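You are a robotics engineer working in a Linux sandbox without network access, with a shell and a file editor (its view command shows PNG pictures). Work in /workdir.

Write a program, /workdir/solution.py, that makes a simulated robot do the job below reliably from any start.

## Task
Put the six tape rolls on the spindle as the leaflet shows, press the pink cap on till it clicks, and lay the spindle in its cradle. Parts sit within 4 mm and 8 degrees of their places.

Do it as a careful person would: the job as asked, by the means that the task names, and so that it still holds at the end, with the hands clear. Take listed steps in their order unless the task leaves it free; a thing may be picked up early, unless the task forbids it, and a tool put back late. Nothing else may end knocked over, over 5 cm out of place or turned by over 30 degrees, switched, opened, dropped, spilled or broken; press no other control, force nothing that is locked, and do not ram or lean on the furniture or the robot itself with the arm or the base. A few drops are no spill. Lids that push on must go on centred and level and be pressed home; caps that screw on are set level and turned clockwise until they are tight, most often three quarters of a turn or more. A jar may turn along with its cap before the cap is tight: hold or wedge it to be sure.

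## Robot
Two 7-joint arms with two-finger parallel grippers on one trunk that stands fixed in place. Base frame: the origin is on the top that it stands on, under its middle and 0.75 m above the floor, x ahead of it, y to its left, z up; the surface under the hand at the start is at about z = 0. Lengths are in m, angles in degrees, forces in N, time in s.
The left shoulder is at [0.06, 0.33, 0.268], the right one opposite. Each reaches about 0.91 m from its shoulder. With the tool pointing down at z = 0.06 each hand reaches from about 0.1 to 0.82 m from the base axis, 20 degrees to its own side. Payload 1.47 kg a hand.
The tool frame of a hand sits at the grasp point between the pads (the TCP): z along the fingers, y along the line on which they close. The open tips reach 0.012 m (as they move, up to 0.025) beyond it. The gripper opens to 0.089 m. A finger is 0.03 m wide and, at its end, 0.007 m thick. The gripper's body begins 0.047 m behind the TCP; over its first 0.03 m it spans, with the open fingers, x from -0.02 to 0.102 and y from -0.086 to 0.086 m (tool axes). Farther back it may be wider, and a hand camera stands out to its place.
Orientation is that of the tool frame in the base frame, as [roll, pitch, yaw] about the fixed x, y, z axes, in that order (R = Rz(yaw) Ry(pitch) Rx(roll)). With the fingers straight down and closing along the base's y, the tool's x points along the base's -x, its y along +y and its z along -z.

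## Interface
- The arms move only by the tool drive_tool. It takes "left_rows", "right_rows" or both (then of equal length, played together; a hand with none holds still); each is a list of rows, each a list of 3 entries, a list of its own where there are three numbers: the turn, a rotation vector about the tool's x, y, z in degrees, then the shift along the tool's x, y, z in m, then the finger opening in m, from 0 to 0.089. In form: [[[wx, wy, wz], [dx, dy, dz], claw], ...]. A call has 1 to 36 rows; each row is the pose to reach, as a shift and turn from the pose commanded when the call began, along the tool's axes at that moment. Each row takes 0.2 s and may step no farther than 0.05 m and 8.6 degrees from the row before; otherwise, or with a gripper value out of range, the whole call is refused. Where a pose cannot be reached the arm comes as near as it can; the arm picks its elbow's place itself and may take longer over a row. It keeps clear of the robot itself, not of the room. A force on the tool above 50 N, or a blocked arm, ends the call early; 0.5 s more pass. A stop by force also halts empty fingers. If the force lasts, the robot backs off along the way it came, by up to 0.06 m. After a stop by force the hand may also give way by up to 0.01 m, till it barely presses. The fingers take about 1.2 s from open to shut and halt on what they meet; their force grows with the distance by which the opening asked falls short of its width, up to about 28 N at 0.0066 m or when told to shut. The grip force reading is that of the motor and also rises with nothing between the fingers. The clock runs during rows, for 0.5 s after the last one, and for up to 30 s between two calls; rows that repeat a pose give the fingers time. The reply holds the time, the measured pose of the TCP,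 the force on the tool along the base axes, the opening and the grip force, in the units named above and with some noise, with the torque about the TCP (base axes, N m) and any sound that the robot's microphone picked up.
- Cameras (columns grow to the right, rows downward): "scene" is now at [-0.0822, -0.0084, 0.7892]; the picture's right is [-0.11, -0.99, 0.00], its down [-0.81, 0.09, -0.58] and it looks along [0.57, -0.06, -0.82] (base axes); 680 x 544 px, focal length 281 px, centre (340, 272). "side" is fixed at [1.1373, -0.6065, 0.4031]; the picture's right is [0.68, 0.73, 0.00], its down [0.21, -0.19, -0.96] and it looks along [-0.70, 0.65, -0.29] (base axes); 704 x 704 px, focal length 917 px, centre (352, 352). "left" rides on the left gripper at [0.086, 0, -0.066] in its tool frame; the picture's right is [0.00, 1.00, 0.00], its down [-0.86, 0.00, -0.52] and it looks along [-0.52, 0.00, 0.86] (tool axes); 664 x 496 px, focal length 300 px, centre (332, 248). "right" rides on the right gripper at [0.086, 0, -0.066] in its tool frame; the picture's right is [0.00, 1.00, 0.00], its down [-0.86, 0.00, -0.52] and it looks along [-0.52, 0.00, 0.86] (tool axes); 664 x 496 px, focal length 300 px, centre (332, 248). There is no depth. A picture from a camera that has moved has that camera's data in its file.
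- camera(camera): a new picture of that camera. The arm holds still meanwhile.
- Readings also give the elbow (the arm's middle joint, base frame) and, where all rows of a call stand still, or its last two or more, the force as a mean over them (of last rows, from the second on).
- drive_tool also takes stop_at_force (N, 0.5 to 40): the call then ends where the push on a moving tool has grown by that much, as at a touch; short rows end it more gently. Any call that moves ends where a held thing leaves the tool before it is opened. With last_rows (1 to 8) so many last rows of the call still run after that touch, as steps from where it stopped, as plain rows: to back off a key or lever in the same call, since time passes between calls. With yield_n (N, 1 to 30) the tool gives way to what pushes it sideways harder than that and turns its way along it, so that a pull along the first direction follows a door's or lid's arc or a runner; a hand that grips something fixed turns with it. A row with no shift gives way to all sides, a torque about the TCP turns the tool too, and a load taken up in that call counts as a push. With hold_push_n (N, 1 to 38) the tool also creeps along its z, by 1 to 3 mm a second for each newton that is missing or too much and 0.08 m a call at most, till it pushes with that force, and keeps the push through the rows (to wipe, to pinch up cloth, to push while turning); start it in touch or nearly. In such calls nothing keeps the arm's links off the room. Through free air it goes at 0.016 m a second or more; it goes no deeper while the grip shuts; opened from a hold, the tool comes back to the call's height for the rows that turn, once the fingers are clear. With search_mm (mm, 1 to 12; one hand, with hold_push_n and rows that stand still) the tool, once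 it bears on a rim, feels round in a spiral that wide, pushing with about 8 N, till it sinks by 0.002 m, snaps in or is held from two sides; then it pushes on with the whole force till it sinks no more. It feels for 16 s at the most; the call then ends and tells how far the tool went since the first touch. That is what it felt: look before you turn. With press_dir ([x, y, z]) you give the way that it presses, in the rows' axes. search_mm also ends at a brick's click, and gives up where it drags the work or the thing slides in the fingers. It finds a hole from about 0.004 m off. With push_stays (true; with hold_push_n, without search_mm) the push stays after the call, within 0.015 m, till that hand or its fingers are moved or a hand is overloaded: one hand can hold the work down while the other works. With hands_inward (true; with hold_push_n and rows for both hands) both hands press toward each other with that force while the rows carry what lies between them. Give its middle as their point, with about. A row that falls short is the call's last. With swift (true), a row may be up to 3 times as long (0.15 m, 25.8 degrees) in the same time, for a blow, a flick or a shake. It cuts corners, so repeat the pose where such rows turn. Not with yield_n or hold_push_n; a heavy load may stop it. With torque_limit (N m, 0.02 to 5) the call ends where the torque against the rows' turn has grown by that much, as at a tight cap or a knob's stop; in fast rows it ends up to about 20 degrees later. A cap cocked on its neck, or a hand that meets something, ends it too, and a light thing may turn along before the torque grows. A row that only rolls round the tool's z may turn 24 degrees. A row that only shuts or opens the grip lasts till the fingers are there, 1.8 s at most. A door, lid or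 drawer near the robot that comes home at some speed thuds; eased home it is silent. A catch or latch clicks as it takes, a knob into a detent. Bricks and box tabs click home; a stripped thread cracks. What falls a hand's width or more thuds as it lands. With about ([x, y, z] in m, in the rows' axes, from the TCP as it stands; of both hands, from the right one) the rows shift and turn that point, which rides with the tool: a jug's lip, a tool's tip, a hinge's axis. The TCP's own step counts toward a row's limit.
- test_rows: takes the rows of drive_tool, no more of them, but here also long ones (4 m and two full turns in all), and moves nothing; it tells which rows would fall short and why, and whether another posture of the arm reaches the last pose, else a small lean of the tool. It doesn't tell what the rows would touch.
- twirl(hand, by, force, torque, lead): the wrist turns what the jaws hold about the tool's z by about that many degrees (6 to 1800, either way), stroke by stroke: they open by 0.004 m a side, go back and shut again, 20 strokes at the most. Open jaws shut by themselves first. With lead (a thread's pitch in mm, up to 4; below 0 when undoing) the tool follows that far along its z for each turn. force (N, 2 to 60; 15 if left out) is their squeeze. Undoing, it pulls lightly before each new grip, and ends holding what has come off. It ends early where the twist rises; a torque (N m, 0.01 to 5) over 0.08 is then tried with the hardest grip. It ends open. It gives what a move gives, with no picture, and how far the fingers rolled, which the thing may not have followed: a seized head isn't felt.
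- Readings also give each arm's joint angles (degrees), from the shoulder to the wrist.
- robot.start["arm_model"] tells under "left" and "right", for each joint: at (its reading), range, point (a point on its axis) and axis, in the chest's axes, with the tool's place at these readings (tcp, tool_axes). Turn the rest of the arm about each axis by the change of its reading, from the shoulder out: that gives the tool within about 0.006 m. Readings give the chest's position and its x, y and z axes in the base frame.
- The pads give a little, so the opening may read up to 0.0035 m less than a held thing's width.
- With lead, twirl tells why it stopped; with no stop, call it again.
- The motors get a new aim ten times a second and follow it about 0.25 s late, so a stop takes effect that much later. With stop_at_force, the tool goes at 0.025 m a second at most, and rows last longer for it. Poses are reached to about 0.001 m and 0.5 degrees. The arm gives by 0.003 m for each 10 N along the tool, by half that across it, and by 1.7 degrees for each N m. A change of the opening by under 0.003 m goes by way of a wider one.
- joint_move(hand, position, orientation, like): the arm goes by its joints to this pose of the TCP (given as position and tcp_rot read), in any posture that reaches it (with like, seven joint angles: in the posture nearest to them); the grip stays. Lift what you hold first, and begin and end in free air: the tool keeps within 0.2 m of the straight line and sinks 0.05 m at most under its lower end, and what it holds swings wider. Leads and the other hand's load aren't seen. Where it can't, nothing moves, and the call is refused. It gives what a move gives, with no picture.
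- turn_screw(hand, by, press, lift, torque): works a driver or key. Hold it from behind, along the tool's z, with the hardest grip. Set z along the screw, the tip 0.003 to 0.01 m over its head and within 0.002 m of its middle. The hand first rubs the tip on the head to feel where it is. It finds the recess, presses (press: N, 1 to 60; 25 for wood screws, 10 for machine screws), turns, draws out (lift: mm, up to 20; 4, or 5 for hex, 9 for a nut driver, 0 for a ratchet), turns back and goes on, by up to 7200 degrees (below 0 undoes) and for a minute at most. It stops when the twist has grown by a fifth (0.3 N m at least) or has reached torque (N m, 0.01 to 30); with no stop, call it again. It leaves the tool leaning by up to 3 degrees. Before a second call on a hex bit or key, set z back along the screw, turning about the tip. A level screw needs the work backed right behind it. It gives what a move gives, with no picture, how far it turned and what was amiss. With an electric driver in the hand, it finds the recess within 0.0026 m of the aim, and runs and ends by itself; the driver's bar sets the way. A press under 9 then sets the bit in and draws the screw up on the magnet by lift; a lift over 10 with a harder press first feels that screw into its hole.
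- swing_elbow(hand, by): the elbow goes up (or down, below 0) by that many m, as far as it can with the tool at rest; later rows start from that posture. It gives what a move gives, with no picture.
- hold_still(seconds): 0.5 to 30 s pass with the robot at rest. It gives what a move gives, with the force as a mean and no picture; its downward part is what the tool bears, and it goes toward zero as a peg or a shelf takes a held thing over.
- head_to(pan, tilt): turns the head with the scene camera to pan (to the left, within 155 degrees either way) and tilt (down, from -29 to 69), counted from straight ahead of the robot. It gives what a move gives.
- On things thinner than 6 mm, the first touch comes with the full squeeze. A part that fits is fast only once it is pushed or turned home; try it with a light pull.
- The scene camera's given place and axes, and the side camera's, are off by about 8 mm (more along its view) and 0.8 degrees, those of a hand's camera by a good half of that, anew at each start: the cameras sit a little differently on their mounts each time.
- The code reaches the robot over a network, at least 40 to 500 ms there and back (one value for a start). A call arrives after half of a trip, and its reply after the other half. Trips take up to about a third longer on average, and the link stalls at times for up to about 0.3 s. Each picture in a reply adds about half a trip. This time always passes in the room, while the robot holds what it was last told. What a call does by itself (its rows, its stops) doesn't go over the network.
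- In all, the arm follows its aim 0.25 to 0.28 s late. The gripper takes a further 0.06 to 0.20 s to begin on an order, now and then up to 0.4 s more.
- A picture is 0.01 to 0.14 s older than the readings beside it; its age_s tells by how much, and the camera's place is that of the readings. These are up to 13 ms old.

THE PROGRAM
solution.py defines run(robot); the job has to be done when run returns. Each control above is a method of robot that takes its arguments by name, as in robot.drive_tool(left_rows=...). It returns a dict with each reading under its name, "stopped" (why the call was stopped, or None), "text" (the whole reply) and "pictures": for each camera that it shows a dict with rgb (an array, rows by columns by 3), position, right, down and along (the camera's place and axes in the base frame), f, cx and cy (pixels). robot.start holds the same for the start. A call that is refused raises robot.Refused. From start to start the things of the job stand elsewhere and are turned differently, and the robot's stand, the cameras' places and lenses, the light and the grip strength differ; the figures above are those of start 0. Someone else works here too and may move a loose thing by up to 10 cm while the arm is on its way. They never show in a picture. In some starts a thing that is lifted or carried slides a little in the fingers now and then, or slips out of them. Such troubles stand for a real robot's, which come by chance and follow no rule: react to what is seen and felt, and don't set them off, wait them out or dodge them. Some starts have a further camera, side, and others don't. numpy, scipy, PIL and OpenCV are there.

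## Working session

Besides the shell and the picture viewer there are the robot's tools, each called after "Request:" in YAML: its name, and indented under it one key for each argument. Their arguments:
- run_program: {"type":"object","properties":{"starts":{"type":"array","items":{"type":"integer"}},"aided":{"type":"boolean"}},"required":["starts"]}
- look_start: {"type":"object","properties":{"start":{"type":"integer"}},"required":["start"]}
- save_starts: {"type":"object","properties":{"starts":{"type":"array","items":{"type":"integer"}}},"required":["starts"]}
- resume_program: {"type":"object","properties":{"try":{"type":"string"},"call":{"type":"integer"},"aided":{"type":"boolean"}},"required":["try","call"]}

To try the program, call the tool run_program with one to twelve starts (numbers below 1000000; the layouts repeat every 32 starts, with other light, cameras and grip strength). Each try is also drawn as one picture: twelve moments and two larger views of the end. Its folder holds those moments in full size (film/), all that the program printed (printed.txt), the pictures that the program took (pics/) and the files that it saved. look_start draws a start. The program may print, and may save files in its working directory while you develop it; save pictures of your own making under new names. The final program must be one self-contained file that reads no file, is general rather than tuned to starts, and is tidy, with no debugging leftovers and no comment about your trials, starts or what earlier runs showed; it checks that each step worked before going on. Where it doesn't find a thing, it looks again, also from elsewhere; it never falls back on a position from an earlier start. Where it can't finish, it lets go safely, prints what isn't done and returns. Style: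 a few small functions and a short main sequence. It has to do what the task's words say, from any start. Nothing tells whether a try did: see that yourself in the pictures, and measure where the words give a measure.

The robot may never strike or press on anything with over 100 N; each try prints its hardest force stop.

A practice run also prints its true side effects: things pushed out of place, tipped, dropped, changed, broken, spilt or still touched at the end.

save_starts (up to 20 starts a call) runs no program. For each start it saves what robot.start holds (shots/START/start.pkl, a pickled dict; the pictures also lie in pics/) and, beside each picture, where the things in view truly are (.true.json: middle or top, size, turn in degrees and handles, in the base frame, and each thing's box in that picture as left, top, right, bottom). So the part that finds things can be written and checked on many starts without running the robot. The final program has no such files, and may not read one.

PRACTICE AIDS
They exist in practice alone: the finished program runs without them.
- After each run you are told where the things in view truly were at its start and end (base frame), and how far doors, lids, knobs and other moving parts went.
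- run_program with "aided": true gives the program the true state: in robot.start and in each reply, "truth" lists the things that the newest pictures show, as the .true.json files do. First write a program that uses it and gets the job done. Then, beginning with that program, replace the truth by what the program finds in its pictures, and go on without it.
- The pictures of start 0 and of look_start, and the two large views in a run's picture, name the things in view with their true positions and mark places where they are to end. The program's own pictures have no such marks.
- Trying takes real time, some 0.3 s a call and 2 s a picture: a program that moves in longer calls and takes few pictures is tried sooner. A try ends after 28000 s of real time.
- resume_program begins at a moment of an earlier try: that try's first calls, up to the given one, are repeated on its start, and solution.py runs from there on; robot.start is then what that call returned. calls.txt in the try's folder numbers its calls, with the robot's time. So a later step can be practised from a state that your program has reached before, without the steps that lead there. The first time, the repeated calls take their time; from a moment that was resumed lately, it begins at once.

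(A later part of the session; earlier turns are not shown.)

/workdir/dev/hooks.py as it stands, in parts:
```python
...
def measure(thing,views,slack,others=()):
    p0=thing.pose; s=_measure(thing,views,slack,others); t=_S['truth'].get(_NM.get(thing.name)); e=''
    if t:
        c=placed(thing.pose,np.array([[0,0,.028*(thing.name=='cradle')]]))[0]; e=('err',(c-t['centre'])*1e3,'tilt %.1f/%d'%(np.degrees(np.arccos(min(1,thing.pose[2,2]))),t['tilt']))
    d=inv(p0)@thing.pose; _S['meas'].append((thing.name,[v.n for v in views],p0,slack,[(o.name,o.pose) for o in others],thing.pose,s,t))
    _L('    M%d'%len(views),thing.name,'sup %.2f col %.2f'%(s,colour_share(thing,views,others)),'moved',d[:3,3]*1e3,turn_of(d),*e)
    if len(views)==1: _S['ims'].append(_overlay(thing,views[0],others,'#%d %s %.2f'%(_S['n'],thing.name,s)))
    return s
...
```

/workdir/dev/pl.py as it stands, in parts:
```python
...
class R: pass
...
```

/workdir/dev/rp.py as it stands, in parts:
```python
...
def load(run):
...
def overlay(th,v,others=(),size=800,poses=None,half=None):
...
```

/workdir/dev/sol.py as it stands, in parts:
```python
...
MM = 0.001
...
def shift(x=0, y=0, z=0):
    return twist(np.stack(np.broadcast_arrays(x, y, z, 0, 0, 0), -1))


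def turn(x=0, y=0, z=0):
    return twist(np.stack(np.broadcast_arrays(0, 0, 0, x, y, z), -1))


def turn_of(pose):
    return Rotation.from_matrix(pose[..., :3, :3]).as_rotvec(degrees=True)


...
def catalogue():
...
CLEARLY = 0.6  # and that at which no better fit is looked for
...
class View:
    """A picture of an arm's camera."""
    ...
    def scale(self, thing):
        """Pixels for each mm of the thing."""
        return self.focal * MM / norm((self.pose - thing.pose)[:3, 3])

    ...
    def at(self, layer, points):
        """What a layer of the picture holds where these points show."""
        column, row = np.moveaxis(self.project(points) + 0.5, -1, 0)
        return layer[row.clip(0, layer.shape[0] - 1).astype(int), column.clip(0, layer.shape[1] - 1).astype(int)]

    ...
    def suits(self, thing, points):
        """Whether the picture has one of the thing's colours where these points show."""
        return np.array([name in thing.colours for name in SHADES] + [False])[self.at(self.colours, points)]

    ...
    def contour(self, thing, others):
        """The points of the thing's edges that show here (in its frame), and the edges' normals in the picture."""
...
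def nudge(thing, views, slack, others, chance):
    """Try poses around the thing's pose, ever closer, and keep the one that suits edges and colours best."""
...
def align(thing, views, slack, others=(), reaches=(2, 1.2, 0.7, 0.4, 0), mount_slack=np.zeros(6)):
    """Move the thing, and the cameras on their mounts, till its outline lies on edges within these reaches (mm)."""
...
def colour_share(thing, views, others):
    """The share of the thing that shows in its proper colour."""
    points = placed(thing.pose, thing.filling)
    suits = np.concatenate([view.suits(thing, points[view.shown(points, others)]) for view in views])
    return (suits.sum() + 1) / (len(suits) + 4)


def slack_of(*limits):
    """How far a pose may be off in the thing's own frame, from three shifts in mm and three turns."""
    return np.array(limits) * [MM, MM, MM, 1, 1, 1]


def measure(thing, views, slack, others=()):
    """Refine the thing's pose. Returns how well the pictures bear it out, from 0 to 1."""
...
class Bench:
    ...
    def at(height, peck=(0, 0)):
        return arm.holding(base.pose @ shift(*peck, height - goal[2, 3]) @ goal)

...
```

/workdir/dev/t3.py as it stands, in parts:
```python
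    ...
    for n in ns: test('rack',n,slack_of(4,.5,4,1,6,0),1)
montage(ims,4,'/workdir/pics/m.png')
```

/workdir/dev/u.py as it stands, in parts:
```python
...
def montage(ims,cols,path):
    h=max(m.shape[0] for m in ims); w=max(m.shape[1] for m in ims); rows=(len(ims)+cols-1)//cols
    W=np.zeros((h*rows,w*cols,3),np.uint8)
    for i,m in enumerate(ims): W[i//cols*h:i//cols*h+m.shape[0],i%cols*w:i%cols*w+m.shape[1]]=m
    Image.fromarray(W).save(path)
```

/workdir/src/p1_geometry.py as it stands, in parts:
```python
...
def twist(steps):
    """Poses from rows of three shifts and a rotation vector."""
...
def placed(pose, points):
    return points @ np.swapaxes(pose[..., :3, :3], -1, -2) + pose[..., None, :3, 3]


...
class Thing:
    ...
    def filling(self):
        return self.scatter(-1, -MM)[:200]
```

```bash
cd /workdir/dev; python3 st.py 014; for s in 12 15 16; do echo "--- $s"; grep -B3 TROUBLE ../runs/014_start$s/dev.log | cut -c1-190; done; cat pl0.txt
```

```text
014_start10 END cpu 162 leaflet 27 y 587 
014_start11 END cpu 159 leaflet 40 y 522 
014_start12 END cpu 171 leaflet 24 y 528 
      [stand_spindle] TROUBLE the socket is not where it should be
014_start13 END cpu 162 leaflet 29 y 525 
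014_start14 END cpu 180 leaflet 28 y 626 {'press_cap': 2}
014_start15 END cpu 254 leaflet 30 y 620 
      [press_cap] TROUBLE the spindle is not where it should be
      [press_cap] TROUBLE the spindle is not where it should be
      [press_cap] TROUBLE the spindle is not where it should be
      [press_cap] TROUBLE the pink cap is not where it should be
014_start16 END cpu 228 leaflet 28 y 606 
      [stand_spindle] TROUBLE the socket is not where it should be
      [lay_down] TROUBLE the cradle is not where it should be
014_start17 END cpu 153 leaflet 28 y 582 
014_start18 END cpu 146 leaflet 27 y 589 
014_start19 END cpu 158 leaflet 28 y 552 
014_start21 END cpu 148 leaflet 31 y 547 
014_start9 END cpu 163 leaflet 28 y 522 
cradle1 26 median 0.66 lowest [0.4, 0.44, 0.46, 0.5, 0.51, 0.59, 0.6, 0.61]
cradleN 19 median 0.82 lowest [0.73, 0.76, 0.78, 0.78, 0.78, 0.8, 0.81, 0.81]
leafletN 19 median 0.5 lowest [0.41, 0.42, 0.42, 0.45, 0.48, 0.48, 0.48, 0.48]
loaded spindle1 74 median 0.67 lowest [0.48, 0.49, 0.5, 0.53, 0.54, 0.54, 0.55, 0.56]
pink cap1 85 median 0.83 lowest [0.0, 0.61, 0.62, 0.64, 0.65, 0.69, 0.71, 0.71]
pink capN 18 median 0.9 lowest [0.0, 0.01, 0.02, 0.83, 0.85, 0.87, 0.88, 0.89]
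roll1 432 median 0.84 lowest [0.49, 0.64, 0.65, 0.65, 0.66, 0.66, 0.66, 0.67]
rollN 84 median 0.86 lowest [0.65, 0.69, 0.7, 0.7, 0.71, 0.72, 0.76, 0.77]
socket1 28 median 0.75 lowest [0.28, 0.42, 0.59, 0.6, 0.66, 0.66, 0.67, 0.68]
spindle1 251 median 0.68 lowest [0.03, 0.16, 0.2, 0.46, 0.47, 0.5, 0.5, 0.51]
spindleN 28 median 0.68 lowest [0.09, 0.12, 0.14, 0.2, 0.21, 0.23, 0.24, 0.24]
--- 12
  #65 123.0 r drive  [390.1 -40.5 134.6] w28.3 F [ 0.6 -0.8 -1.1] q [ 33   2   8 132  -1  47  12]  y405 L85  
    M1 spindle sup 0.54 col 0.98 moved [  5.6  -0.2 -14.3] [ 0.1  2.5 -0. ] err [4.2 2.7 7.8] tilt 2.7/1
    M1 socket sup 0.28 col 0.25 moved [-2.  -1.   0.2] [ 0.  0. -0.]
TROUBLE the socket is not where it should be
--- 15
  #254 508.1 r drive  [392.5 -41.2 182.5] w40.3 F [-0.7  0.2 -0.9] q [ 53  -5  -2 133 -31  52 100]  y414 L85  
    M1 pink cap sup 0.81 col 0.98 moved [-0.3 -0.3 -0.1] [-0.  -0.4  0. ] err [-0.6  0.1  1. ] tilt 1.5/2
    M1 spindle sup 0.16 col 0.16 moved [-3.3  2.1  0. ] [-0.9 -0.9  0. ] err [-1.9  1.2  0.2] tilt 0.9/0
TROUBLE the spindle is not where it should be
--
  #285 584.6 r drive  [392.3 -41.1 182.1] w40.3 F [1.3 0.4 0.3] q [ 48   0   4 127 -28  60 112]  y394 L77  
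    M1 pink cap sup 0.77 col 0.98 moved [-0.3 -0.2  0.4] [-0.  -0.4  0. ] err [-0.2  0.6  1. ] tilt 1.6/2
    M1 spindle sup 0.20 col 0.16 moved [-0.2  2.5 -0.2] [-2.  -0.9  0. ] err [ 1.5  1.8 -0.4] tilt 1.3/0
TROUBLE the spindle is not where it should be
--
  #315 642.5 r drive  [391.4 -42.6 183.5] w40.3 F [-0.3 -0.6  0. ] q [  27   -5    2  133   35   53 -104]  y440 L54  
    M1 pink cap sup 0.62 col 0.93 moved [ 0.4 -0.1  0.9] [-0.  -0.8  0. ] err [-0.2 -0.4 -0.9] tilt 1.1/2
    M1 spindle sup 0.03 col 0.03 moved [-0.1  0.1  0. ] [0.2 0.  0. ] err [-0.2  1.4 -0.8] tilt 0.7/0
TROUBLE the spindle is not where it should be
--
    M1 pink cap sup 0.89 col 0.99 moved [-0.2 -0.3  0.1] [0.1 0.1 0. ] err [-1.1  0.5  0.1] tilt 0.4/0
  #356 731.2 l drive {'stop_at_force': 5} [538.8 150.9  63.1] w58.2 F [0.8 0.3 0.1] q [ 19  21   2 119  -1  40 -71]  y408 L48  
    M1 pink cap sup 0.00 col 0.00 moved [ 0.2  0.1 -0. ] [-0.2 -0.2 -0. ] err [63.1  4.5  0.1] tilt 0.2/0
TROUBLE the pink cap is not where it should be
--- 16
  #65 132.1 r drive  [389.8  62.4 133.1] w28.8 F [-0.4  0.5 -1. ] q [ 47  14   3 115  -1  50 -69]  y347 L122  
    M1 spindle sup 0.60 col 0.94 moved [-0.4 -0.2 -0.1] [ 0.  -0.2 -0. ] err [ 1.1 -0.3 -1.3] tilt 0.3/0
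    M1 socket sup 0.42 col 0.87 moved [ 0.2 -0.2  0. ] [0. 0. 0.]
TROUBLE the socket is not where it should be
--
  #320 665.2 r drive  [608.3  46.6  97.7] w44.7 F [-0.5  0.2 -1.2] q [ 45  53 -31  66  48  76  93]  y329 L55  
    M1 loaded spindle sup 0.54 col 0.95 moved [-0.   0.1 -0.3] [ 0.1 -0.   0. ] err [1.1 0.8 0.4] tilt 89.4/90
    M1 cradle sup 0.40 col 0.86 moved [0.3 0.2 0.1] [-0.1 -0.   0.1] err [-0.5  2.  -0.9] tilt 10.3/10
TROUBLE the cradle is not where it should be
0 lrllrllll 108s
1 rrrlrllrl 328s
2 lllrlllrr 207s
3 lrrrrlllr 285s
4 llrrrrlll 283s
5 llrrlllrl 200s
6 rlrlrlrrl 123s
7 rlllrrlrr 89s
8 llllllrrr 59s
9 rrrrrrrrl 74s
10 rrrrlrrll 89s
11 rrlrrlrrr 108s
```

```bash
cd /workdir/dev; cat > fit.py <<'E'
# montage of given measure calls: run, call numbers
from rp import *
run=sys.argv[1]; ns=list(map(int,sys.argv[2:]))
arms,V,things,calls=load(run); M=pickle.load(open(f'/workdir/runs/{run}/meas.pkl','rb')); by={t.name:t for t in things.values()}
ims=[]
for name,vs,p0,slack,others,p1,s,t in M:
    if len(vs)==1 and vs[0] in ns:
        th=by[name]; O=[]
        for n,p in others: by[n].pose=p; O.append(by[n])
        th.pose=p1; m=overlay(th,V[vs[0]],O,500,[p1,p0]); cv2.putText(m,'#%d %s %.2f'%(vs[0],name,s),(3,14),0,.5,(255,0,0),2); ims.append(m)
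montage(ims,3 if len(ims)>4 or len(ims)==3 else 2,'/workdir/pics/m.png')
E
sed -n '/#5[0-9] /,/TROUBLE/p' ../runs/014_start12/dev.log | head -30 | cut -c1-190;  python3 fit.py 014_start12 64 67
```

```text
  #52 101.5 r drive  [ 482.3 -187.   169.7] w44.0 F [0.1 0.  0.6] q [ 23   0  -5 127   0  53   4]  y444 L72  
    M1 spindle sup 0.80 col 0.99 moved [ 0.1 -0.1  0. ] [ 0.1  0.  -0. ] err [0.1 0.5 0.1] tilt 0.2/0
  #55 105.8 r drive {'stop_at_force': 5} [ 482.2 -186.3  138.9] w44.0 F [0.3 0.  0.1] q [ 23   3  -4 130   0  48   4]  y439 L72  
    M1 spindle sup 0.74 col 0.99 moved [ 0.1 -0.1  0. ] [-0.  0. -0.] err [0.1 0.4 0.1] tilt 0.2/0
  #58 110.0 r drive {'stop_at_force': 5} [ 481.3 -187.6  109.2] w44.0 F [ 0.4  0.4 -0.8] q [ 23   6  -4 132   1  43   3]  y433 L72  
  #59 111.6 r drive  [ 481.2 -187.6  109.3] w28.8 F [ 0.4 -0.8 -0.5] q [ 23   6  -4 132   1  43   3]  y433 L72  
  #60 113.7 r drive {'stop_at_force': 15} [ 481.1 -188.1  129.5] w28.8 F [ 0.6  0.1 -0.5] q [ 23   3  -4 130   0  47   4]  y438 L72  
  #61 116.3 r drive  [ 480.5 -188.8  195.5] w28.8 F [-0.6  0.5 -0.6] q [ 23  -3  -4 125   0  58   4]  y449 L71  
  #62 118.3 r joint  [390.2 -40.9 195.7] w28.8 F [ 0.4 -0.6 -0.7] q [ 33  -4   8 126   1  57  10] dq8 y421 L86  
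    M1 spindle sup 0.69 col 0.98 moved [ 0.1 -0.4 -0.3] [ 0.5  0.3 -0. ] err [0.2 0.7 0.2] tilt 0.6/0
    M1 socket sup 0.83 col 0.96 moved [ 0.2  0.1 -0. ] [ 0.  0. -0.]
  #65 123.0 r drive  [390.1 -40.5 134.6] w28.3 F [ 0.6 -0.8 -1.1] q [ 33   2   8 132  -1  47  12]  y405 L85  
    M1 spindle sup 0.54 col 0.98 moved [  5.6  -0.2 -14.3] [ 0.1  2.5 -0. ] err [4.2 2.7 7.8] tilt 2.7/1
    M1 socket sup 0.28 col 0.25 moved [-2.  -1.   0.2] [ 0.  0. -0.]
TROUBLE the socket is not where it should be
```

View /workdir/pics/m.png

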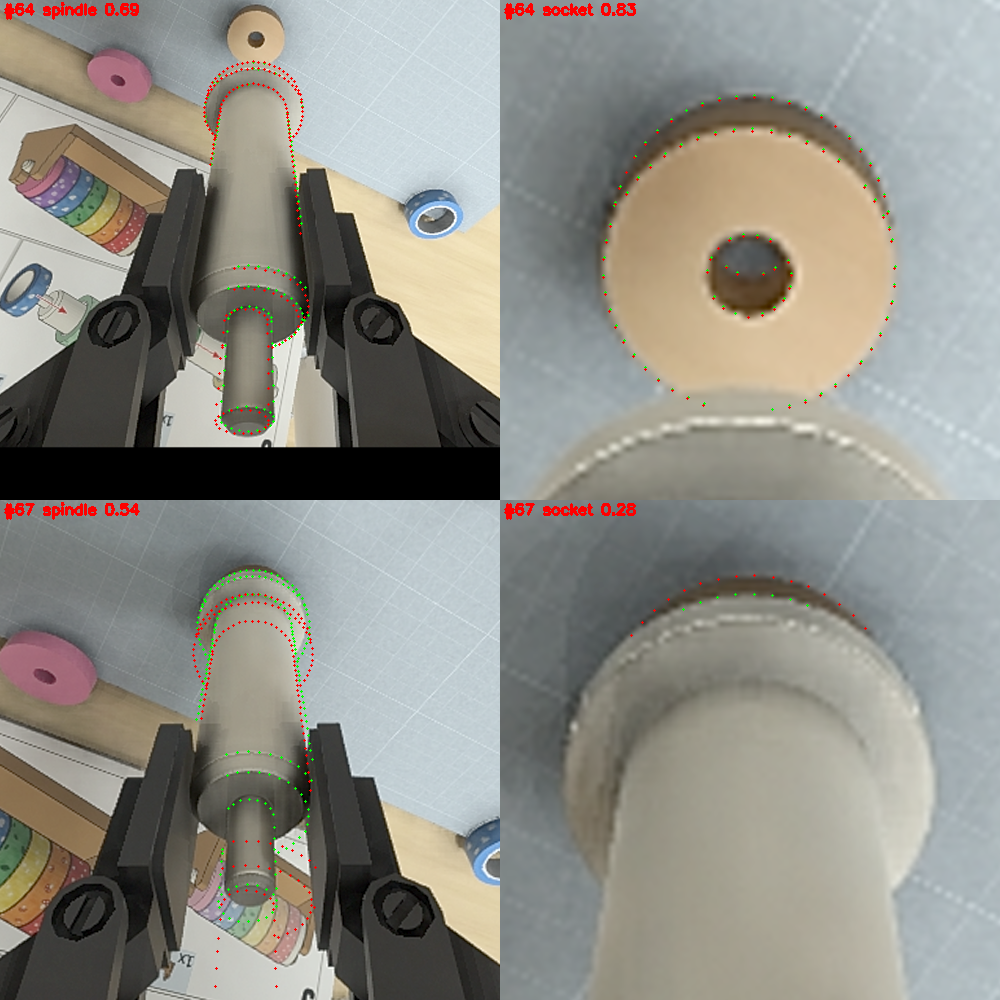

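```bash
cd /workdir/dev; sed -n '/TROUBLE/,/== thread red/p' ../runs/014_start12/dev.log | grep -v "l joint\|l drive\|M6\|M12" | cut -c1-190; python3 - <<'E'
import pickle,numpy as np
st,calls=pickle.load(open('/workdir/runs/014_start12/calls.pkl','rb'))
for n,(name,k,r) in enumerate(calls,1):
    if 58<n<112 and not isinstance(r,str):
        t=[t for t in r.get('truth',[]) if t['name']=='tape spindle']
        if t and (n<72 or n>94): print(n,name,r.get('t'),t[0]['centre'],t[0]['tilt'],r.get('right_position'),r.get('right_gripper_width'),r.get('right_grip_force'))
E
```

```text
TROUBLE the socket is not where it should be
  #69 130.9 r drive  [390.3 -40.3 210.3] w28.3 F [ 0.8  0.7 -0.1] q [ 33  -5   8 125   1  59  11]  y424 L85  
  #70 133.2 r joint  [ 440.8 -369.   299.7] w28.3 F [0.5 0.3 0.1] q [ 32 -22 -31 124 -12  76   5] dq2 y524 L84  
== stand_spindle cpu 71
  #92 176.9 r joint  [383.1 -41.4 208.9] w28.3 F [ 0.6 -0.1 -0.5] q [ 42  -7   0 129  -2  56  13] dq0 y434 L96  
    M1 spindle sup 0.72 col 0.98 moved [-4.8  0.7 -8.1] [ 0.3 -2.2  0. ] err [-0.2  0.3  0.4] tilt 2.1/2
    M1 socket sup 0.76 col 0.84 moved [-0.2 -0.   0. ] [ 0.  0. -0.]
  #95 181.6 r drive  [388.6 -39.5 155.3] w28.3 F [-0.6  0.2 -0.1] q [ 42  -1   0 131  -1  50  13]  y412 L95  
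    M1 spindle sup 0.76 col 0.97 moved [ 0.1 -0.1  0.3] [-0. -0.  0.] err [-0.1  0.4 -0.1] tilt 0.2/0
    M1 socket sup 0.60 col 0.59 moved [ 0.1 -0.  -0. ] [ 0.  0. -0.]
  #98 185.9 r drive  [388.7 -40.5 150.2] w28.3 F [ 0.  -0.8 -1. ] q [ 42   0   0 131  -1  49  13]  y411 L95  
  #99 188.6 r drive {'stop_at_force': 6} [388.8 -40.2 140.5] w28.3 F [-0.7  0.8 -0.5] q [ 41   1   0 132  -1  47  13]  y408 L95  
  #100 190.2 r drive {'stop_at_force': 5} [388.7 -40.8 133.7] w28.3 F [-0.4  0.5 -0.9] q [ 41   1   0 132  -1  46  12]  y406 L95  
  #101 191.6 r drive  [388.7 -40.8 133.7] w44.5 F [0.  0.5 0.9] q [ 41   1   0 132  -1  46  12]  y406 L95  
  #102 193.4 r drive  [387.5 -40.8 195.5] w44.5 F [-0.2  0.2 -0.5] q [ 41  -4   1 128  -1  56  12]  y424 L95  
    M1 spindle sup 0.78 col 0.99 moved [ 0.3 -0.4 -0.2] [0.  0.2 0. ] err [ 0.2  0.3 -0.1] tilt 0.2/0
== thread red cpu 75
59 drive_tool 111.6 [0.481, -0.188, 0.075] 0 [0.4812, -0.1876, 0.1093] 0.0288 27.7
60 drive_tool 113.7 [0.481, -0.188, 0.095] 0 [0.4811, -0.1881, 0.1295] 0.0288 27.9
61 drive_tool 116.3 [0.48, -0.189, 0.161] 0 [0.4805, -0.1888, 0.1955] 0.0288 27.6
62 joint_move 118.3 [0.39, -0.041, 0.161] 0 [0.3902, -0.0409, 0.1957] 0.0288 28.0
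63 hold_still 119.4 [0.39, -0.041, 0.161] 0 [0.3902, -0.0409, 0.1957] 0.0288 27.7
64 camera None [0.39, -0.041, 0.161] 0 None None None
65 drive_tool 123.0 [0.391, -0.04, 0.078] 1 [0.3901, -0.0405, 0.1346] 0.0283 27.2
66 hold_still 124.0 [0.391, -0.04, 0.078] 1 [0.3901, -0.0403, 0.1346] 0.0283 27.8
67 camera None [0.391, -0.04, 0.078] 1 None None None
68 drive_tool 128.7 [0.391, -0.04, 0.078] 1 [0.3901, -0.0403, 0.1347] 0.0283 27.8
69 drive_tool 130.9 [0.391, -0.04, 0.154] 1 [0.3903, -0.0403, 0.2103] 0.0283 27.6
70 joint_move 133.2 [0.441, -0.369, 0.243] 1 [0.4408, -0.369, 0.2997] 0.0283 27.7
71 drive_tool 134.4 [0.441, -0.368, 0.243] 1 [0.4404, -0.3685, 0.2997] 0.0283 27.7
95 drive_tool 181.6 [0.39, -0.039, 0.099] 0 [0.3886, -0.0395, 0.1553] 0.0283 28.1
96 hold_still 182.7 [0.39, -0.039, 0.099] 0 [0.3886, -0.0395, 0.1552] 0.0283 28.1
97 camera None [0.39, -0.039, 0.099] 0 None None None
98 drive_tool 185.9 [0.39, -0.04, 0.094] 0 [0.3887, -0.0405, 0.1502] 0.0283 27.8
99 drive_tool 188.6 [0.39, -0.04, 0.084] 0 [0.3888, -0.0402, 0.1405] 0.0283 27.6
100 drive_tool 190.2 [0.39, -0.041, 0.077] 0 [0.3887, -0.0408, 0.1337] 0.0283 27.5
101 drive_tool 191.6 [0.39, -0.04, 0.077] 0 [0.3887, -0.0408, 0.1337] 0.0445 0.1
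102 drive_tool 193.4 [0.39, -0.04, 0.077] 0 [0.3875, -0.0408, 0.1955] 0.0445 0.1
103 hold_still 194.5 [0.39, -0.04, 0.077] 0 [0.3876, -0.0408, 0.1953] 0.0445 0.0
104 camera None [0.39, -0.04, 0.077] 0 None None None
105 joint_move 201.9 [0.39, -0.04, 0.077] 0 [0.4398, -0.3708, 0.2996] 0.0445 0.1
106 joint_move 203.5 [0.39, -0.04, 0.077] 0 [0.4396, -0.3698, 0.3003] 0.0445 0.1
107 hold_still 204.6 [0.39, -0.04, 0.077] 0 [0.4397, -0.3699, 0.3003] 0.0445 0.0
108 camera None [0.39, -0.04, 0.077] 0 None None None
109 drive_tool 207.6 [0.39, -0.04, 0.077] 0 [0.4397, -0.3701, 0.3003] 0.0445 0.0
110 hold_still 208.7 [0.39, -0.04, 0.077] 0 [0.4397, -0.3701, 0.3003] 0.0445 0.0
111 camera None [0.39, -0.04, 0.077] 0 None None None
```

```bash
cd /workdir/dev; sed -n '/== press_cap/,/TROUBLE/p' ../runs/014_start15/dev.log | head -22| cut -c1-190; python3 fit.py 014_start15 253 256 317
```

```text
== press_cap cpu 115
  #237 477.3 r drive  [396.5 -51.8 196.3] w60.8 F [ 0.2 -0.1 -0.3] q [ 33  -7   2 132  15  52 100]  y441 L60  
  #238 479.6 r joint  [584.3 -30.2 196.3] w60.8 F [ 0.5  0.8 -0.8] q [30 20  2 98 -8 52 35] dq3 y376 L55  
    M1 pink cap sup 0.88 col 0.99 moved [ 0.1 -0.3  0. ] [-0.  0. -0.] err [-0.8  0.2  0.9] tilt 14.2/15
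  #241 484.0 r drive  [584.  -29.8  94.3] w57.6 F [-0.8  0.5  0. ] q [ 32  28  -1 104  -8  38  37]  y356 L53  
    M1 pink cap sup 0.85 col 0.99 moved [-0.2  0.2  0. ] [-0.1 -0.2 -0. ] err [-0.6 -0.   0.9] tilt 14.4/15
  #244 488.5 r drive {'stop_at_force': 5} [589.8 -29.9  65.6] w57.6 F [-0.3 -0.8  0.1] q [ 32  32  -1 104  -8  35  37]  y350 L48  
    M1 pink cap sup 0.82 col 0.99 moved [-0.   0.1  0.1] [-0.2 -0.4 -0. ] err [-0.5 -0.1  0.9] tilt 14.8/15
  #247 492.9 r drive {'stop_at_force': 5} [595.4 -30.4  35.2] w57.6 F [-0.8  0.1  0.1] q [ 31  36  -1 102  -8  32  36]  y344 L42  
  #248 494.7 r drive  [595.2 -30.3  35.2] w40.3 F [-0.6 -0.5  0.9] q [ 31  36  -1 102  -8  32  36]  y344 L42  
  #249 496.6 r drive {'stop_at_force': 15} [594.8 -30.4  55.5] w40.3 F [-0.2  0.  -0.5] q [ 31  34  -1 102  -8  35  36]  y349 L45  
  #250 500.2 r drive  [594.9 -30.4 207.7] w40.3 F [0.4 0.4 0.1] q [30 22  0 94 -6 55 34]  y374 L56  
  #251 502.4 r joint  [387.8 -39.6 202.8] w40.3 F [ 0.8  0.1 -0.7] q [ 54  -7  -2 132 -31  55 100] dq2 y420 L86  
    M1 pink cap sup 0.80 col 0.98 moved [0. 0. 0.] [0.  0.8 0. ] err [-0.3 -0.1  0.1] tilt 0.9/1
    M1 spindle sup 0.51 col 0.78 moved [ 1.5 -1.4  0. ] [ 0.6  1.7 -0. ] err [ 1.4 -0.9  0.1] tilt 2.0/0
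  #254 508.1 r drive  [392.5 -41.2 182.5] w40.3 F [-0.7  0.2 -0.9] q [ 53  -5  -2 133 -31  52 100]  y414 L85  
    M1 pink cap sup 0.81 col 0.98 moved [-0.3 -0.3 -0.1] [-0.  -0.4  0. ] err [-0.6  0.1  1. ] tilt 1.5/2
    M1 spindle sup 0.16 col 0.16 moved [-3.3  2.1  0. ] [-0.9 -0.9  0. ] err [-1.9  1.2  0.2] tilt 0.9/0
TROUBLE the spindle is not where it should be
== press_cap cpu 159
  #281 577.0 r joint  [ 456.8 -208.9  264.6] w40.3 F [-0.5 -0.7 -0.4] q [ 40 -12 -15 124 -19  69  57] dq3 y476 L67  
  #282 579.0 r joint  [392.7 -40.4 204.2] w40.3 F [-0.2 -0.5 -1.3] q [ 48  -2   4 124 -26  63 110] dq6 y399 L77  
```

View /workdir/pics/m.png

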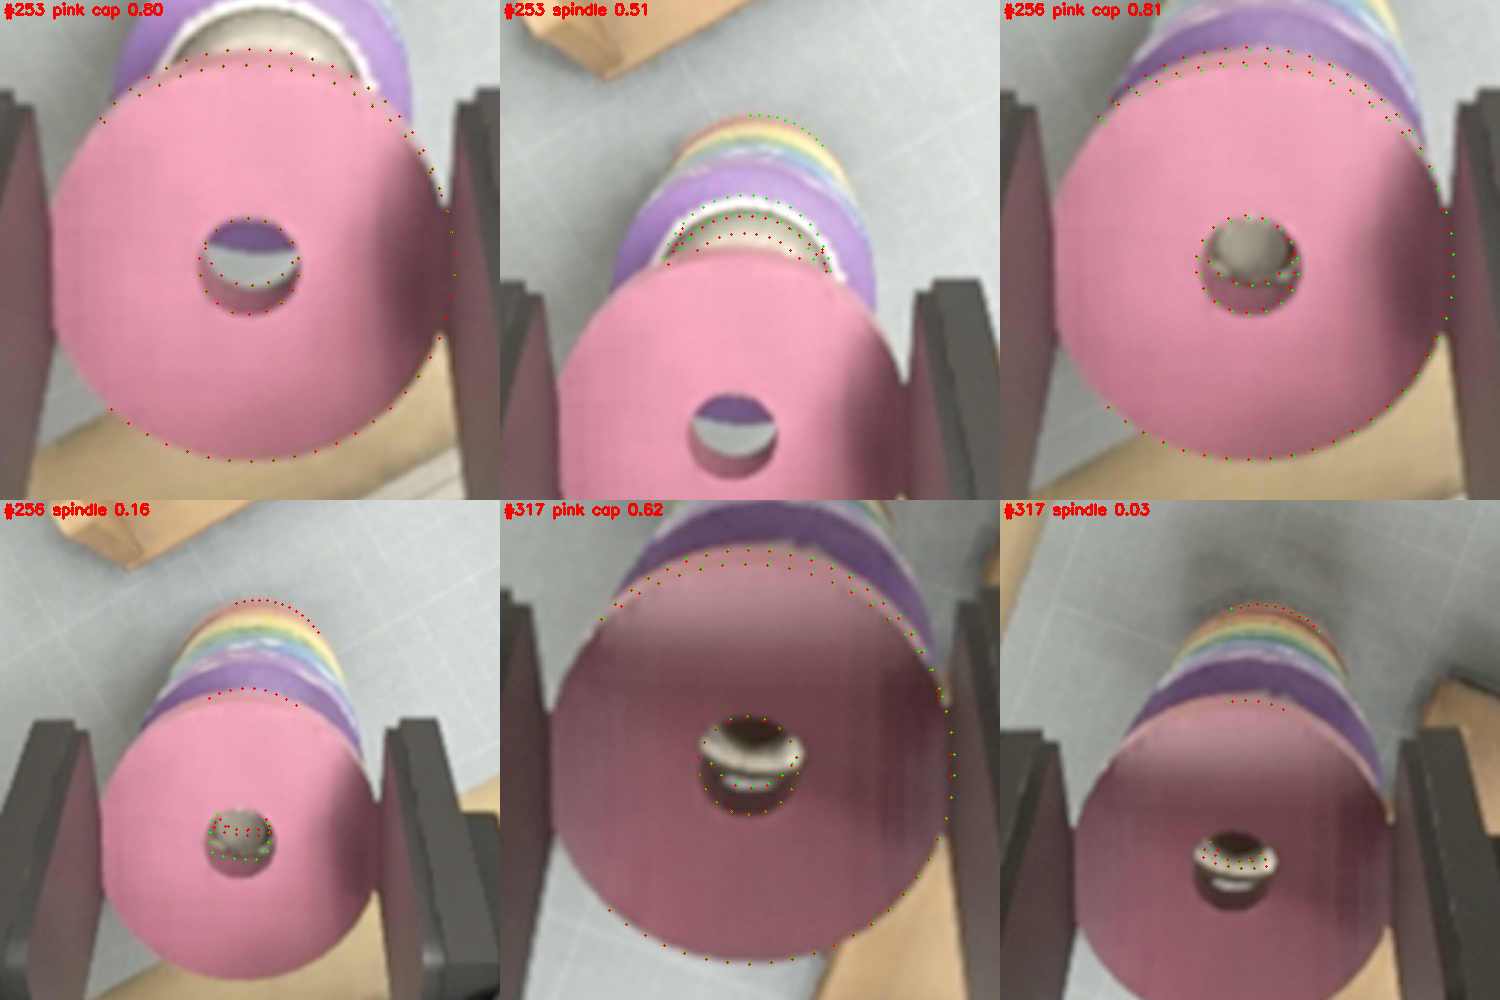

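```bash
cd /workdir/dev; grep -B8 -A3 "TROUBLE" ../runs/012_start0/dev.log | cut -c1-200 | head -30; cat > sl.py <<'E'
# find slides in the fingers from truth
import pickle,numpy as np,sys,glob
from scipy.spatial.transform import Rotation as Rot
np.set_printoptions(suppress=True,precision=0)
for d in sorted(sum((glob.glob(f'/workdir/runs/{a}_start*') for a in sys.argv[1:]),[])):
    st,calls=pickle.load(open(d+'/calls.pkl','rb')); prev={}; t0={}
    for n,(name,k,r) in enumerate(calls,1):
        if isinstance(r,str) or 'left_position' not in r or 'truth' not in r: continue
        for h in('left','right'):
            if r[h+'_grip_force']<15 or r[h+'_gripper_width']<.02: prev.pop(h,None); t0.pop(h,None); continue
            t0.setdefault(h,r['t'])
            p=np.array(r[h+'_position']); R=Rot.from_euler('xyz',r[h+'_tcp_rot'],degrees=True).as_matrix()
            T={t['name']:R.T@(np.array(t['centre'])-p)*1e3 for t in r['truth']}
            if h not in prev: prev[h]=min(T.items(),key=lambda kv:np.linalg.norm(kv[1])); continue
            nm,q=prev[h]
            if nm in T:
                if np.linalg.norm(T[nm]-q)>3: print(d[14:],'#%d'%n,name,nm,'held %.0fs'%(r['t']-t0[h]),T[nm]-q,'z %.0f'%(p[2]*1e3),'w',r[h+'_gripper_width'],k.get('stop_at_force',''))
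                prev[h]=nm,T[nm]
E
python3 sl.py 012 013 014
```

```text
    M1 spindle sup 0.81 col 0.99 moved [ 0.7  0.2 -0. ] [0. 0. 0.] err [0.  0.4 1.1] tilt 93.8/94
  #52 102.3 r drive {'stop_at_force': 5} [ 453.4 -169.6   43. ] w43.9 F [-0.3 -0.4 -0.1] q [ 28  14 -12 134  35  40  54]  y415 L58  
  #53 103.9 r drive  [ 453.3 -169.5   42.8] w28.4 F [ 0.4 -0.4  0.4] q [ 28  14 -12 134  35  40  54]  y415 L58  
  #54 105.8 r drive {'stop_at_force': 15} [ 454.1 -169.9   63.7] w28.4 F [-0.8 -0.6 -0.3] q [ 28  11 -13 134  32  43  56]  y423 L59  
  #55 108.2 r drive  [ 455.1 -170.3  128.7] w28.4 F [ 0.3  1.1 -0.1] q [ 28   2 -14 132  25  52  64]  y444 L59  
  #56 joint_move REFUSED it found no way there; nothing moved
  #57 109.3 l drive  [440.1 369.6 299.9] w88.8 F [-0.7 -0.3 -0.7] q [ 13 -20 -16 124  -6  75  -1]  y491 L66  
  #58 111.4 r joint  [ 440.1 -370.7  300.1] w0.0 F [ 0.3 -0.3 -0.6] q [ 31 -23 -32 124 -12  76   5] dq3 y524 L63  {'heard': 'thud'}
TROUBLE the spindle is not in the fingers
  #59 112.1 l drive  [440.  369.7 299.9] w88.8 F [ 0.8  0.2 -0.2] q [ 13 -20 -16 124  -6  75  -1]  y491 L66 stopped in row 1 (right hand): the held thing left the tool 
  #60 113.5 r drive  [ 439.7 -370.5  300. ] w16.1 F [ 0.9 -0.2 -0.3] q [ 31 -23 -32 124 -12  76   5]  y524 L63  
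  #61 114.7 l drive  [440.1 369.7 299.9] w88.8 F [ 0.7  0.5 -0.3] q [ 13 -20 -16 124  -6  75  -1]  y491 L66  
013_start6 #62 joint_move purple tape roll held 8s [ 0.  0. -5.] z 195 w 0.0439 
014_start12 #65 drive_tool tape spindle held 11s [ 1. -0. 22.] z 135 w 0.0283 
```

```bash
cd /workdir/dev; cat pl0.txt | tail -30; cat > ds.py <<'E'
# dataset of single-view measures: pickled light views
from rp import *
import glob,copy
out=[]
for d in sorted(sum((glob.glob(f'/workdir/runs/{a}_start*') for a in sys.argv[2:]),[])):
    run=d.split('/')[-1]; arms,V,things,calls=load(run); M=pickle.load(open(d+'/meas.pkl','rb')); del calls
    seen=set(); ring=0
    for name,vs,p0,slack,others,p1,s,t in M:
        if len(vs)==1 and abs(slack[0]-.004)<1e-6:
            if 'roll' in name:
                ring+=1
                if ring%6!=1: continue
            elif name in seen: continue
            seen.add(name); v=V[vs[0]]; a=R(); a.mount,a.gains=v.arm.mount,v.arm.gains
            out.append(dict(run=run,n=vs[0],name=name,p0=p0,p1=p1,s=s,t=t,others=others,rgb=v.rgb,open=np.packbits(v.open),nominal=v.nominal,focal=v.focal,centre=v.centre,mount=a.mount,gains=a.gains))
    print(run,len(out),flush=True)
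pickle.dump(out,open(sys.argv[1],'wb'))
E
pkill -STOP -f pl.py; time python3 ds.py inhand.pkl 013 014 | tail -1; pkill -CONT -f pl.py
```

```text
0 lrllrllll 108s
1 rrrlrllrl 328s
2 lllrlllrr 207s
3 lrrrrlllr 285s
4 llrrrrlll 283s
5 llrrlllrl 200s
6 rlrlrlrrl 123s
7 rlllrrlrr 89s
8 llllllrrr 59s
9 rrrrrrrrl 74s
10 rrrrlrrll 89s
11 rrlrrlrrr 108s
   FAIL purple [ 0.588 -0.001  0.007] tilt 0 gap 0.126 {} cradle [0.376 0.172 0.005] socket [0.39 0.06]
12 rrlrlllr 230s
014_start9 100
real	2m49.188s
user	0m50.109s
sys	1m36.599s
```

```bash
cd /workdir/dev; pkill -f pl.py; cat > env.sh <<'E'
export MALLOC_MMAP_THRESHOLD_=1000000000 MALLOC_TRIM_THRESHOLD_=2000000000 OMP_NUM_THREADS=1 OPENBLAS_NUM_THREADS=1
E
. ./env.sh; nohup nice python3 pl.py 13 80 0.012 > pl0.txt 2>&1 &
cat > ih.py <<'E'
from sol import *
import sol,pickle,time,sys,collections
np.set_printoptions(suppress=True,linewidth=200,precision=1)
class R: pass
D=pickle.load(open('inhand.pkl','rb')); by={t.name:t for t in catalogue().values()}
def view(d):
    v=View.__new__(View); v.arm=R(); v.arm.mount,v.arm.gains=d['mount'],d['gains']; v.focal,v.centre,v.nominal=d['focal'],d['centre'],d['nominal']
    v.image=cv2.GaussianBlur(d['rgb'].astype(np.float32),(0,0),.7); v.rgb=d['rgb']; v.open=np.unpackbits(d['open'])[:496*664].reshape(496,664)>0; return v
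def trial(fit,names,amp,reps=1,seed=0,verbose=True):
    g=np.random.default_rng(seed); res=collections.defaultdict(list); t0=time.time()
    for d in D:
        kind='roll' if 'roll' in d['name'] else d['name']
        if kind not in names: continue
        th=by[d['name']]; O=[]
        for n,p in d['others']: by[n].pose=p; O.append(by[n])
        v=view(d)
        for _ in range(reps):
            a=np.array(amp(kind))*g.uniform(-1,1,3); th.pose=d['p1']@shift(a[0]*MM,0,a[1]*MM)@turn(y=a[2])
            s=fit(th,v,O); e=inv(d['p1'])@th.pose; ok=abs(e[:3,3]).max()<.0013 and norm(e[:2,2])<.05
            res[kind].append((ok,s))
            if not ok and verbose: print('   ',d['run'],d['n'],kind,a,'->',e[:3,3]*1e3,turn_of(e),'s %.2f true %.2f'%(s,d['s']))
    print({k:'%d/%d'%(sum(o for o,s in v),len(v)) for k,v in res.items()},'%.0fs'%(time.time()-t0),flush=True)
AMP=lambda k:(8,25,10) if 'spindle' in k else (8,7,15)
if __name__=='__main__':
    base=lambda th,v,O: measure(th,[v],slack_of(4,.5,4,1,6,0),O)
    trial(base,('spindle','loaded spindle','roll','pink cap'),AMP)
E
python3 ih.py
```

```text
    013_start1 339 loaded spindle [  5.7 -23.3   4.6] -> [  5.2   0.1 -21.7] [-0.1  3.5  0. ] s 0.25 true 0.62
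    013_start20 285 loaded spindle [ 1.5 -8.1 -2.2] -> [ 2.6 -0.  -1. ] [-0.  -1.7 -0. ] s 0.54 true 0.65
    013_start3 64 spindle [  6.2 -13.6   2.5] -> [  1.3  -0.1 -10.9] [-1.1  8.   0. ] s 0.43 true 0.79
    013_start4 284 loaded spindle [-1.  22.7 -0. ] -> [-2.9  0.2 13.2] [ 1.  -6.9 -0. ] s 0.36 true 0.62
    013_start5 287 loaded spindle [  6.9 -19.3   4.6] -> [  2.6  -0.1 -22.4] [ 0.3 -7.6 -0. ] s 0.38 true 0.56
    013_start6 83 spindle [ 6.8 23.4 -9.7] -> [ 1.9 -0.2  3.7] [ 0.  -1.1  0. ] s 0.53 true 0.72
    013_start6 349 loaded spindle [ 4.8 21.2 -4.7] -> [ 7.1 -0.3 14.9] [ -0.8 -17.7  -0. ] s 0.28 true 0.58
    014_start11 64 spindle [-1.4 15.9  2.5] -> [2.  0.2 2. ] [-0.1  1.5  0. ] s 0.68 true 0.81
    014_start12 64 spindle [-7.8 -6.7 -8.4] -> [-6.9  0.5 -5.6] [-0.7 -7.1 -0. ] s 0.47 true 0.69
    014_start12 316 loaded spindle [-0.2 23.8  5.5] -> [-0.5 -0.1 15. ] [ 0.7  1.3 -0. ] s 0.40 true 0.69
    014_start13 288 loaded spindle [ 7.3 21.3  5. ] -> [ 2.3  0.3 -0.8] [ 0.3 -2.3 -0. ] s 0.50 true 0.65
    014_start14 64 spindle [  5.8 -12.6  -7.2] -> [-1.1 -0.1 -1.3] [-0.  -0.6 -0. ] s 0.68 true 0.69
    014_start14 287 loaded spindle [  0.4 -20.6   9.6] -> [ -2.   -0.2 -16.9] [-1.   1.3  0.1] s 0.47 true 0.69
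    014_start15 64 spindle [  1.1 -24.7   5.5] -> [ -1.1  -0.1 -23.3] [-0.4 14.3  0. ] s 0.36 true 0.67
    014_start15 253 pink cap [ 1.2  1.4 13.9] -> [-0.8 -0.1 -2.3] [-0.   4.3  0. ] s 0.63 true 0.80
    014_start16 64 spindle [-5.2 -5.6 -8.7] -> [-2.4 -0.3 -2.5] [-0.1 -1.7 -0. ] s 0.54 true 0.69
    014_start16 319 loaded spindle [ -6.8 -21.5   7.4] -> [  1.4   0.6 -23.6] [ 1.1 -3.3 -0.1] s 0.40 true 0.55
    014_start18 64 spindle [-5.1 23.2  6. ] -> [-0.6  0.1  2.6] [-0.1 -2.5  0. ] s 0.58 true 0.77
    014_start18 286 loaded spindle [ 7.9 14.1 -0.3] -> [ 2.4  0.2 -1.3] [ 0.2 -1.7  0. ] s 0.69 true 0.71
    014_start19 64 spindle [-1.2 18.9 -8.3] -> [ 1.3 -0.   1.5] [-0.   0.8  0. ] s 0.80 true 0.81
    014_start19 284 loaded spindle [ -6.2  -4.7 -10. ] -> [-1.4 -0.1  0.6] [-0.1  1.  -0. ] s 0.52 true 0.49
{'spindle': '11/20', 'roll': '40/40', 'pink cap': '19/20', 'loaded spindle': '9/20'} 132s
```

```bash
cd /workdir/dev; . ./env.sh; cat > t.py <<'E'
from ih import *
def nudge2(thing, views, slack, others, chance, spreads):
    start, total = thing.pose, np.zeros(6)
    for spread in spreads:
        steps = total + chance.normal(size=(500, 6)) * spread * (slack > 0)
        steps[0] = total
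        poses, score = start @ twist(steps * slack), -0.004 * (steps ** 2).sum(1)/spreads[0]**2
        for view in views:
            points, normals = view.contour(thing, others)
            points, (x, y) = points[::len(points) // 150 + 1], normals[::len(points) // 150 + 1].T
            blur = max(1, spread * view.scale(thing))
            edginess = cv2.GaussianBlur(view.edginess, (0, 0), blur) * blur ** 0.5
            edges = view.at(edginess, placed(poses, points)) * np.c_[x * x - y * y, 2 * x * y]
            score += edges.sum((1, 2)) / (len(points) + 10)
            score += 0.5 * view.suits(thing, placed(poses, thing.filling[:80])).mean(1)
        total, thing.pose = steps[score.argmax()], poses[score.argmax()]
N=[]
def m_a(thing,views,slack,others,starts):
    # multi-start, each followed by a nudge from the best
    start, chance, results = thing.pose, np.random.default_rng(0), []
    best=None
    for trial,z in enumerate(starts):
        thing.pose = start@shift(z=z) if z is not None else best
        if trial: nudge(thing, views, slack, others, chance)
        support = align(thing, views, slack / 3, others) * min(1, colour_share(thing, views, others) / 0.4)
        again = best is not None and norm((thing.pose-best)[:3,3])<.0007
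        results.append((support - (0.05 if trial else 0), support, thing.pose))
        _, support, best = max(results, key=lambda result: result[0]); thing.pose=best
        if again and support > CLEARLY: break
    N.append(trial+1)
    return support
S=slack_of(4,.5,4,1,6,0); names=('spindle','loaded spindle')
fa=lambda th,v,O: m_a(th,[v],S,O,[0,0,None,.012,-.012,None,.024,-.024,None,.012,-.012,None,.024,-.024,None,None])
trial(fa,names,AMP); print(np.mean(N)); N.clear()
trial(fa,names,lambda k:(1,1,1)); print(np.mean(N)); N.clear()
E
python3 t.py
```

```text
    013_start2 285 loaded spindle [ 7.  15.8 -9.9] -> [10.6 -0.4  2. ] [ -0.6 -16.3  -0. ] s 0.41 true 0.62
    014_start18 286 loaded spindle [ 5.2 -1.  -5.4] -> [ 1.4 -0.1 -0.8] [-0.1 -0.9 -0. ] s 0.76 true 0.71
{'spindle': '20/20', 'loaded spindle': '18/20'} 123s
6.9
    013_start3 283 loaded spindle [-0.8  0.3  0.3] -> [ 1.8 -0.2 -0.2] [-0.2 -2.3 -0. ] s 0.76 true 0.69
{'spindle': '20/20', 'loaded spindle': '19/20'} 90s
5.75
```

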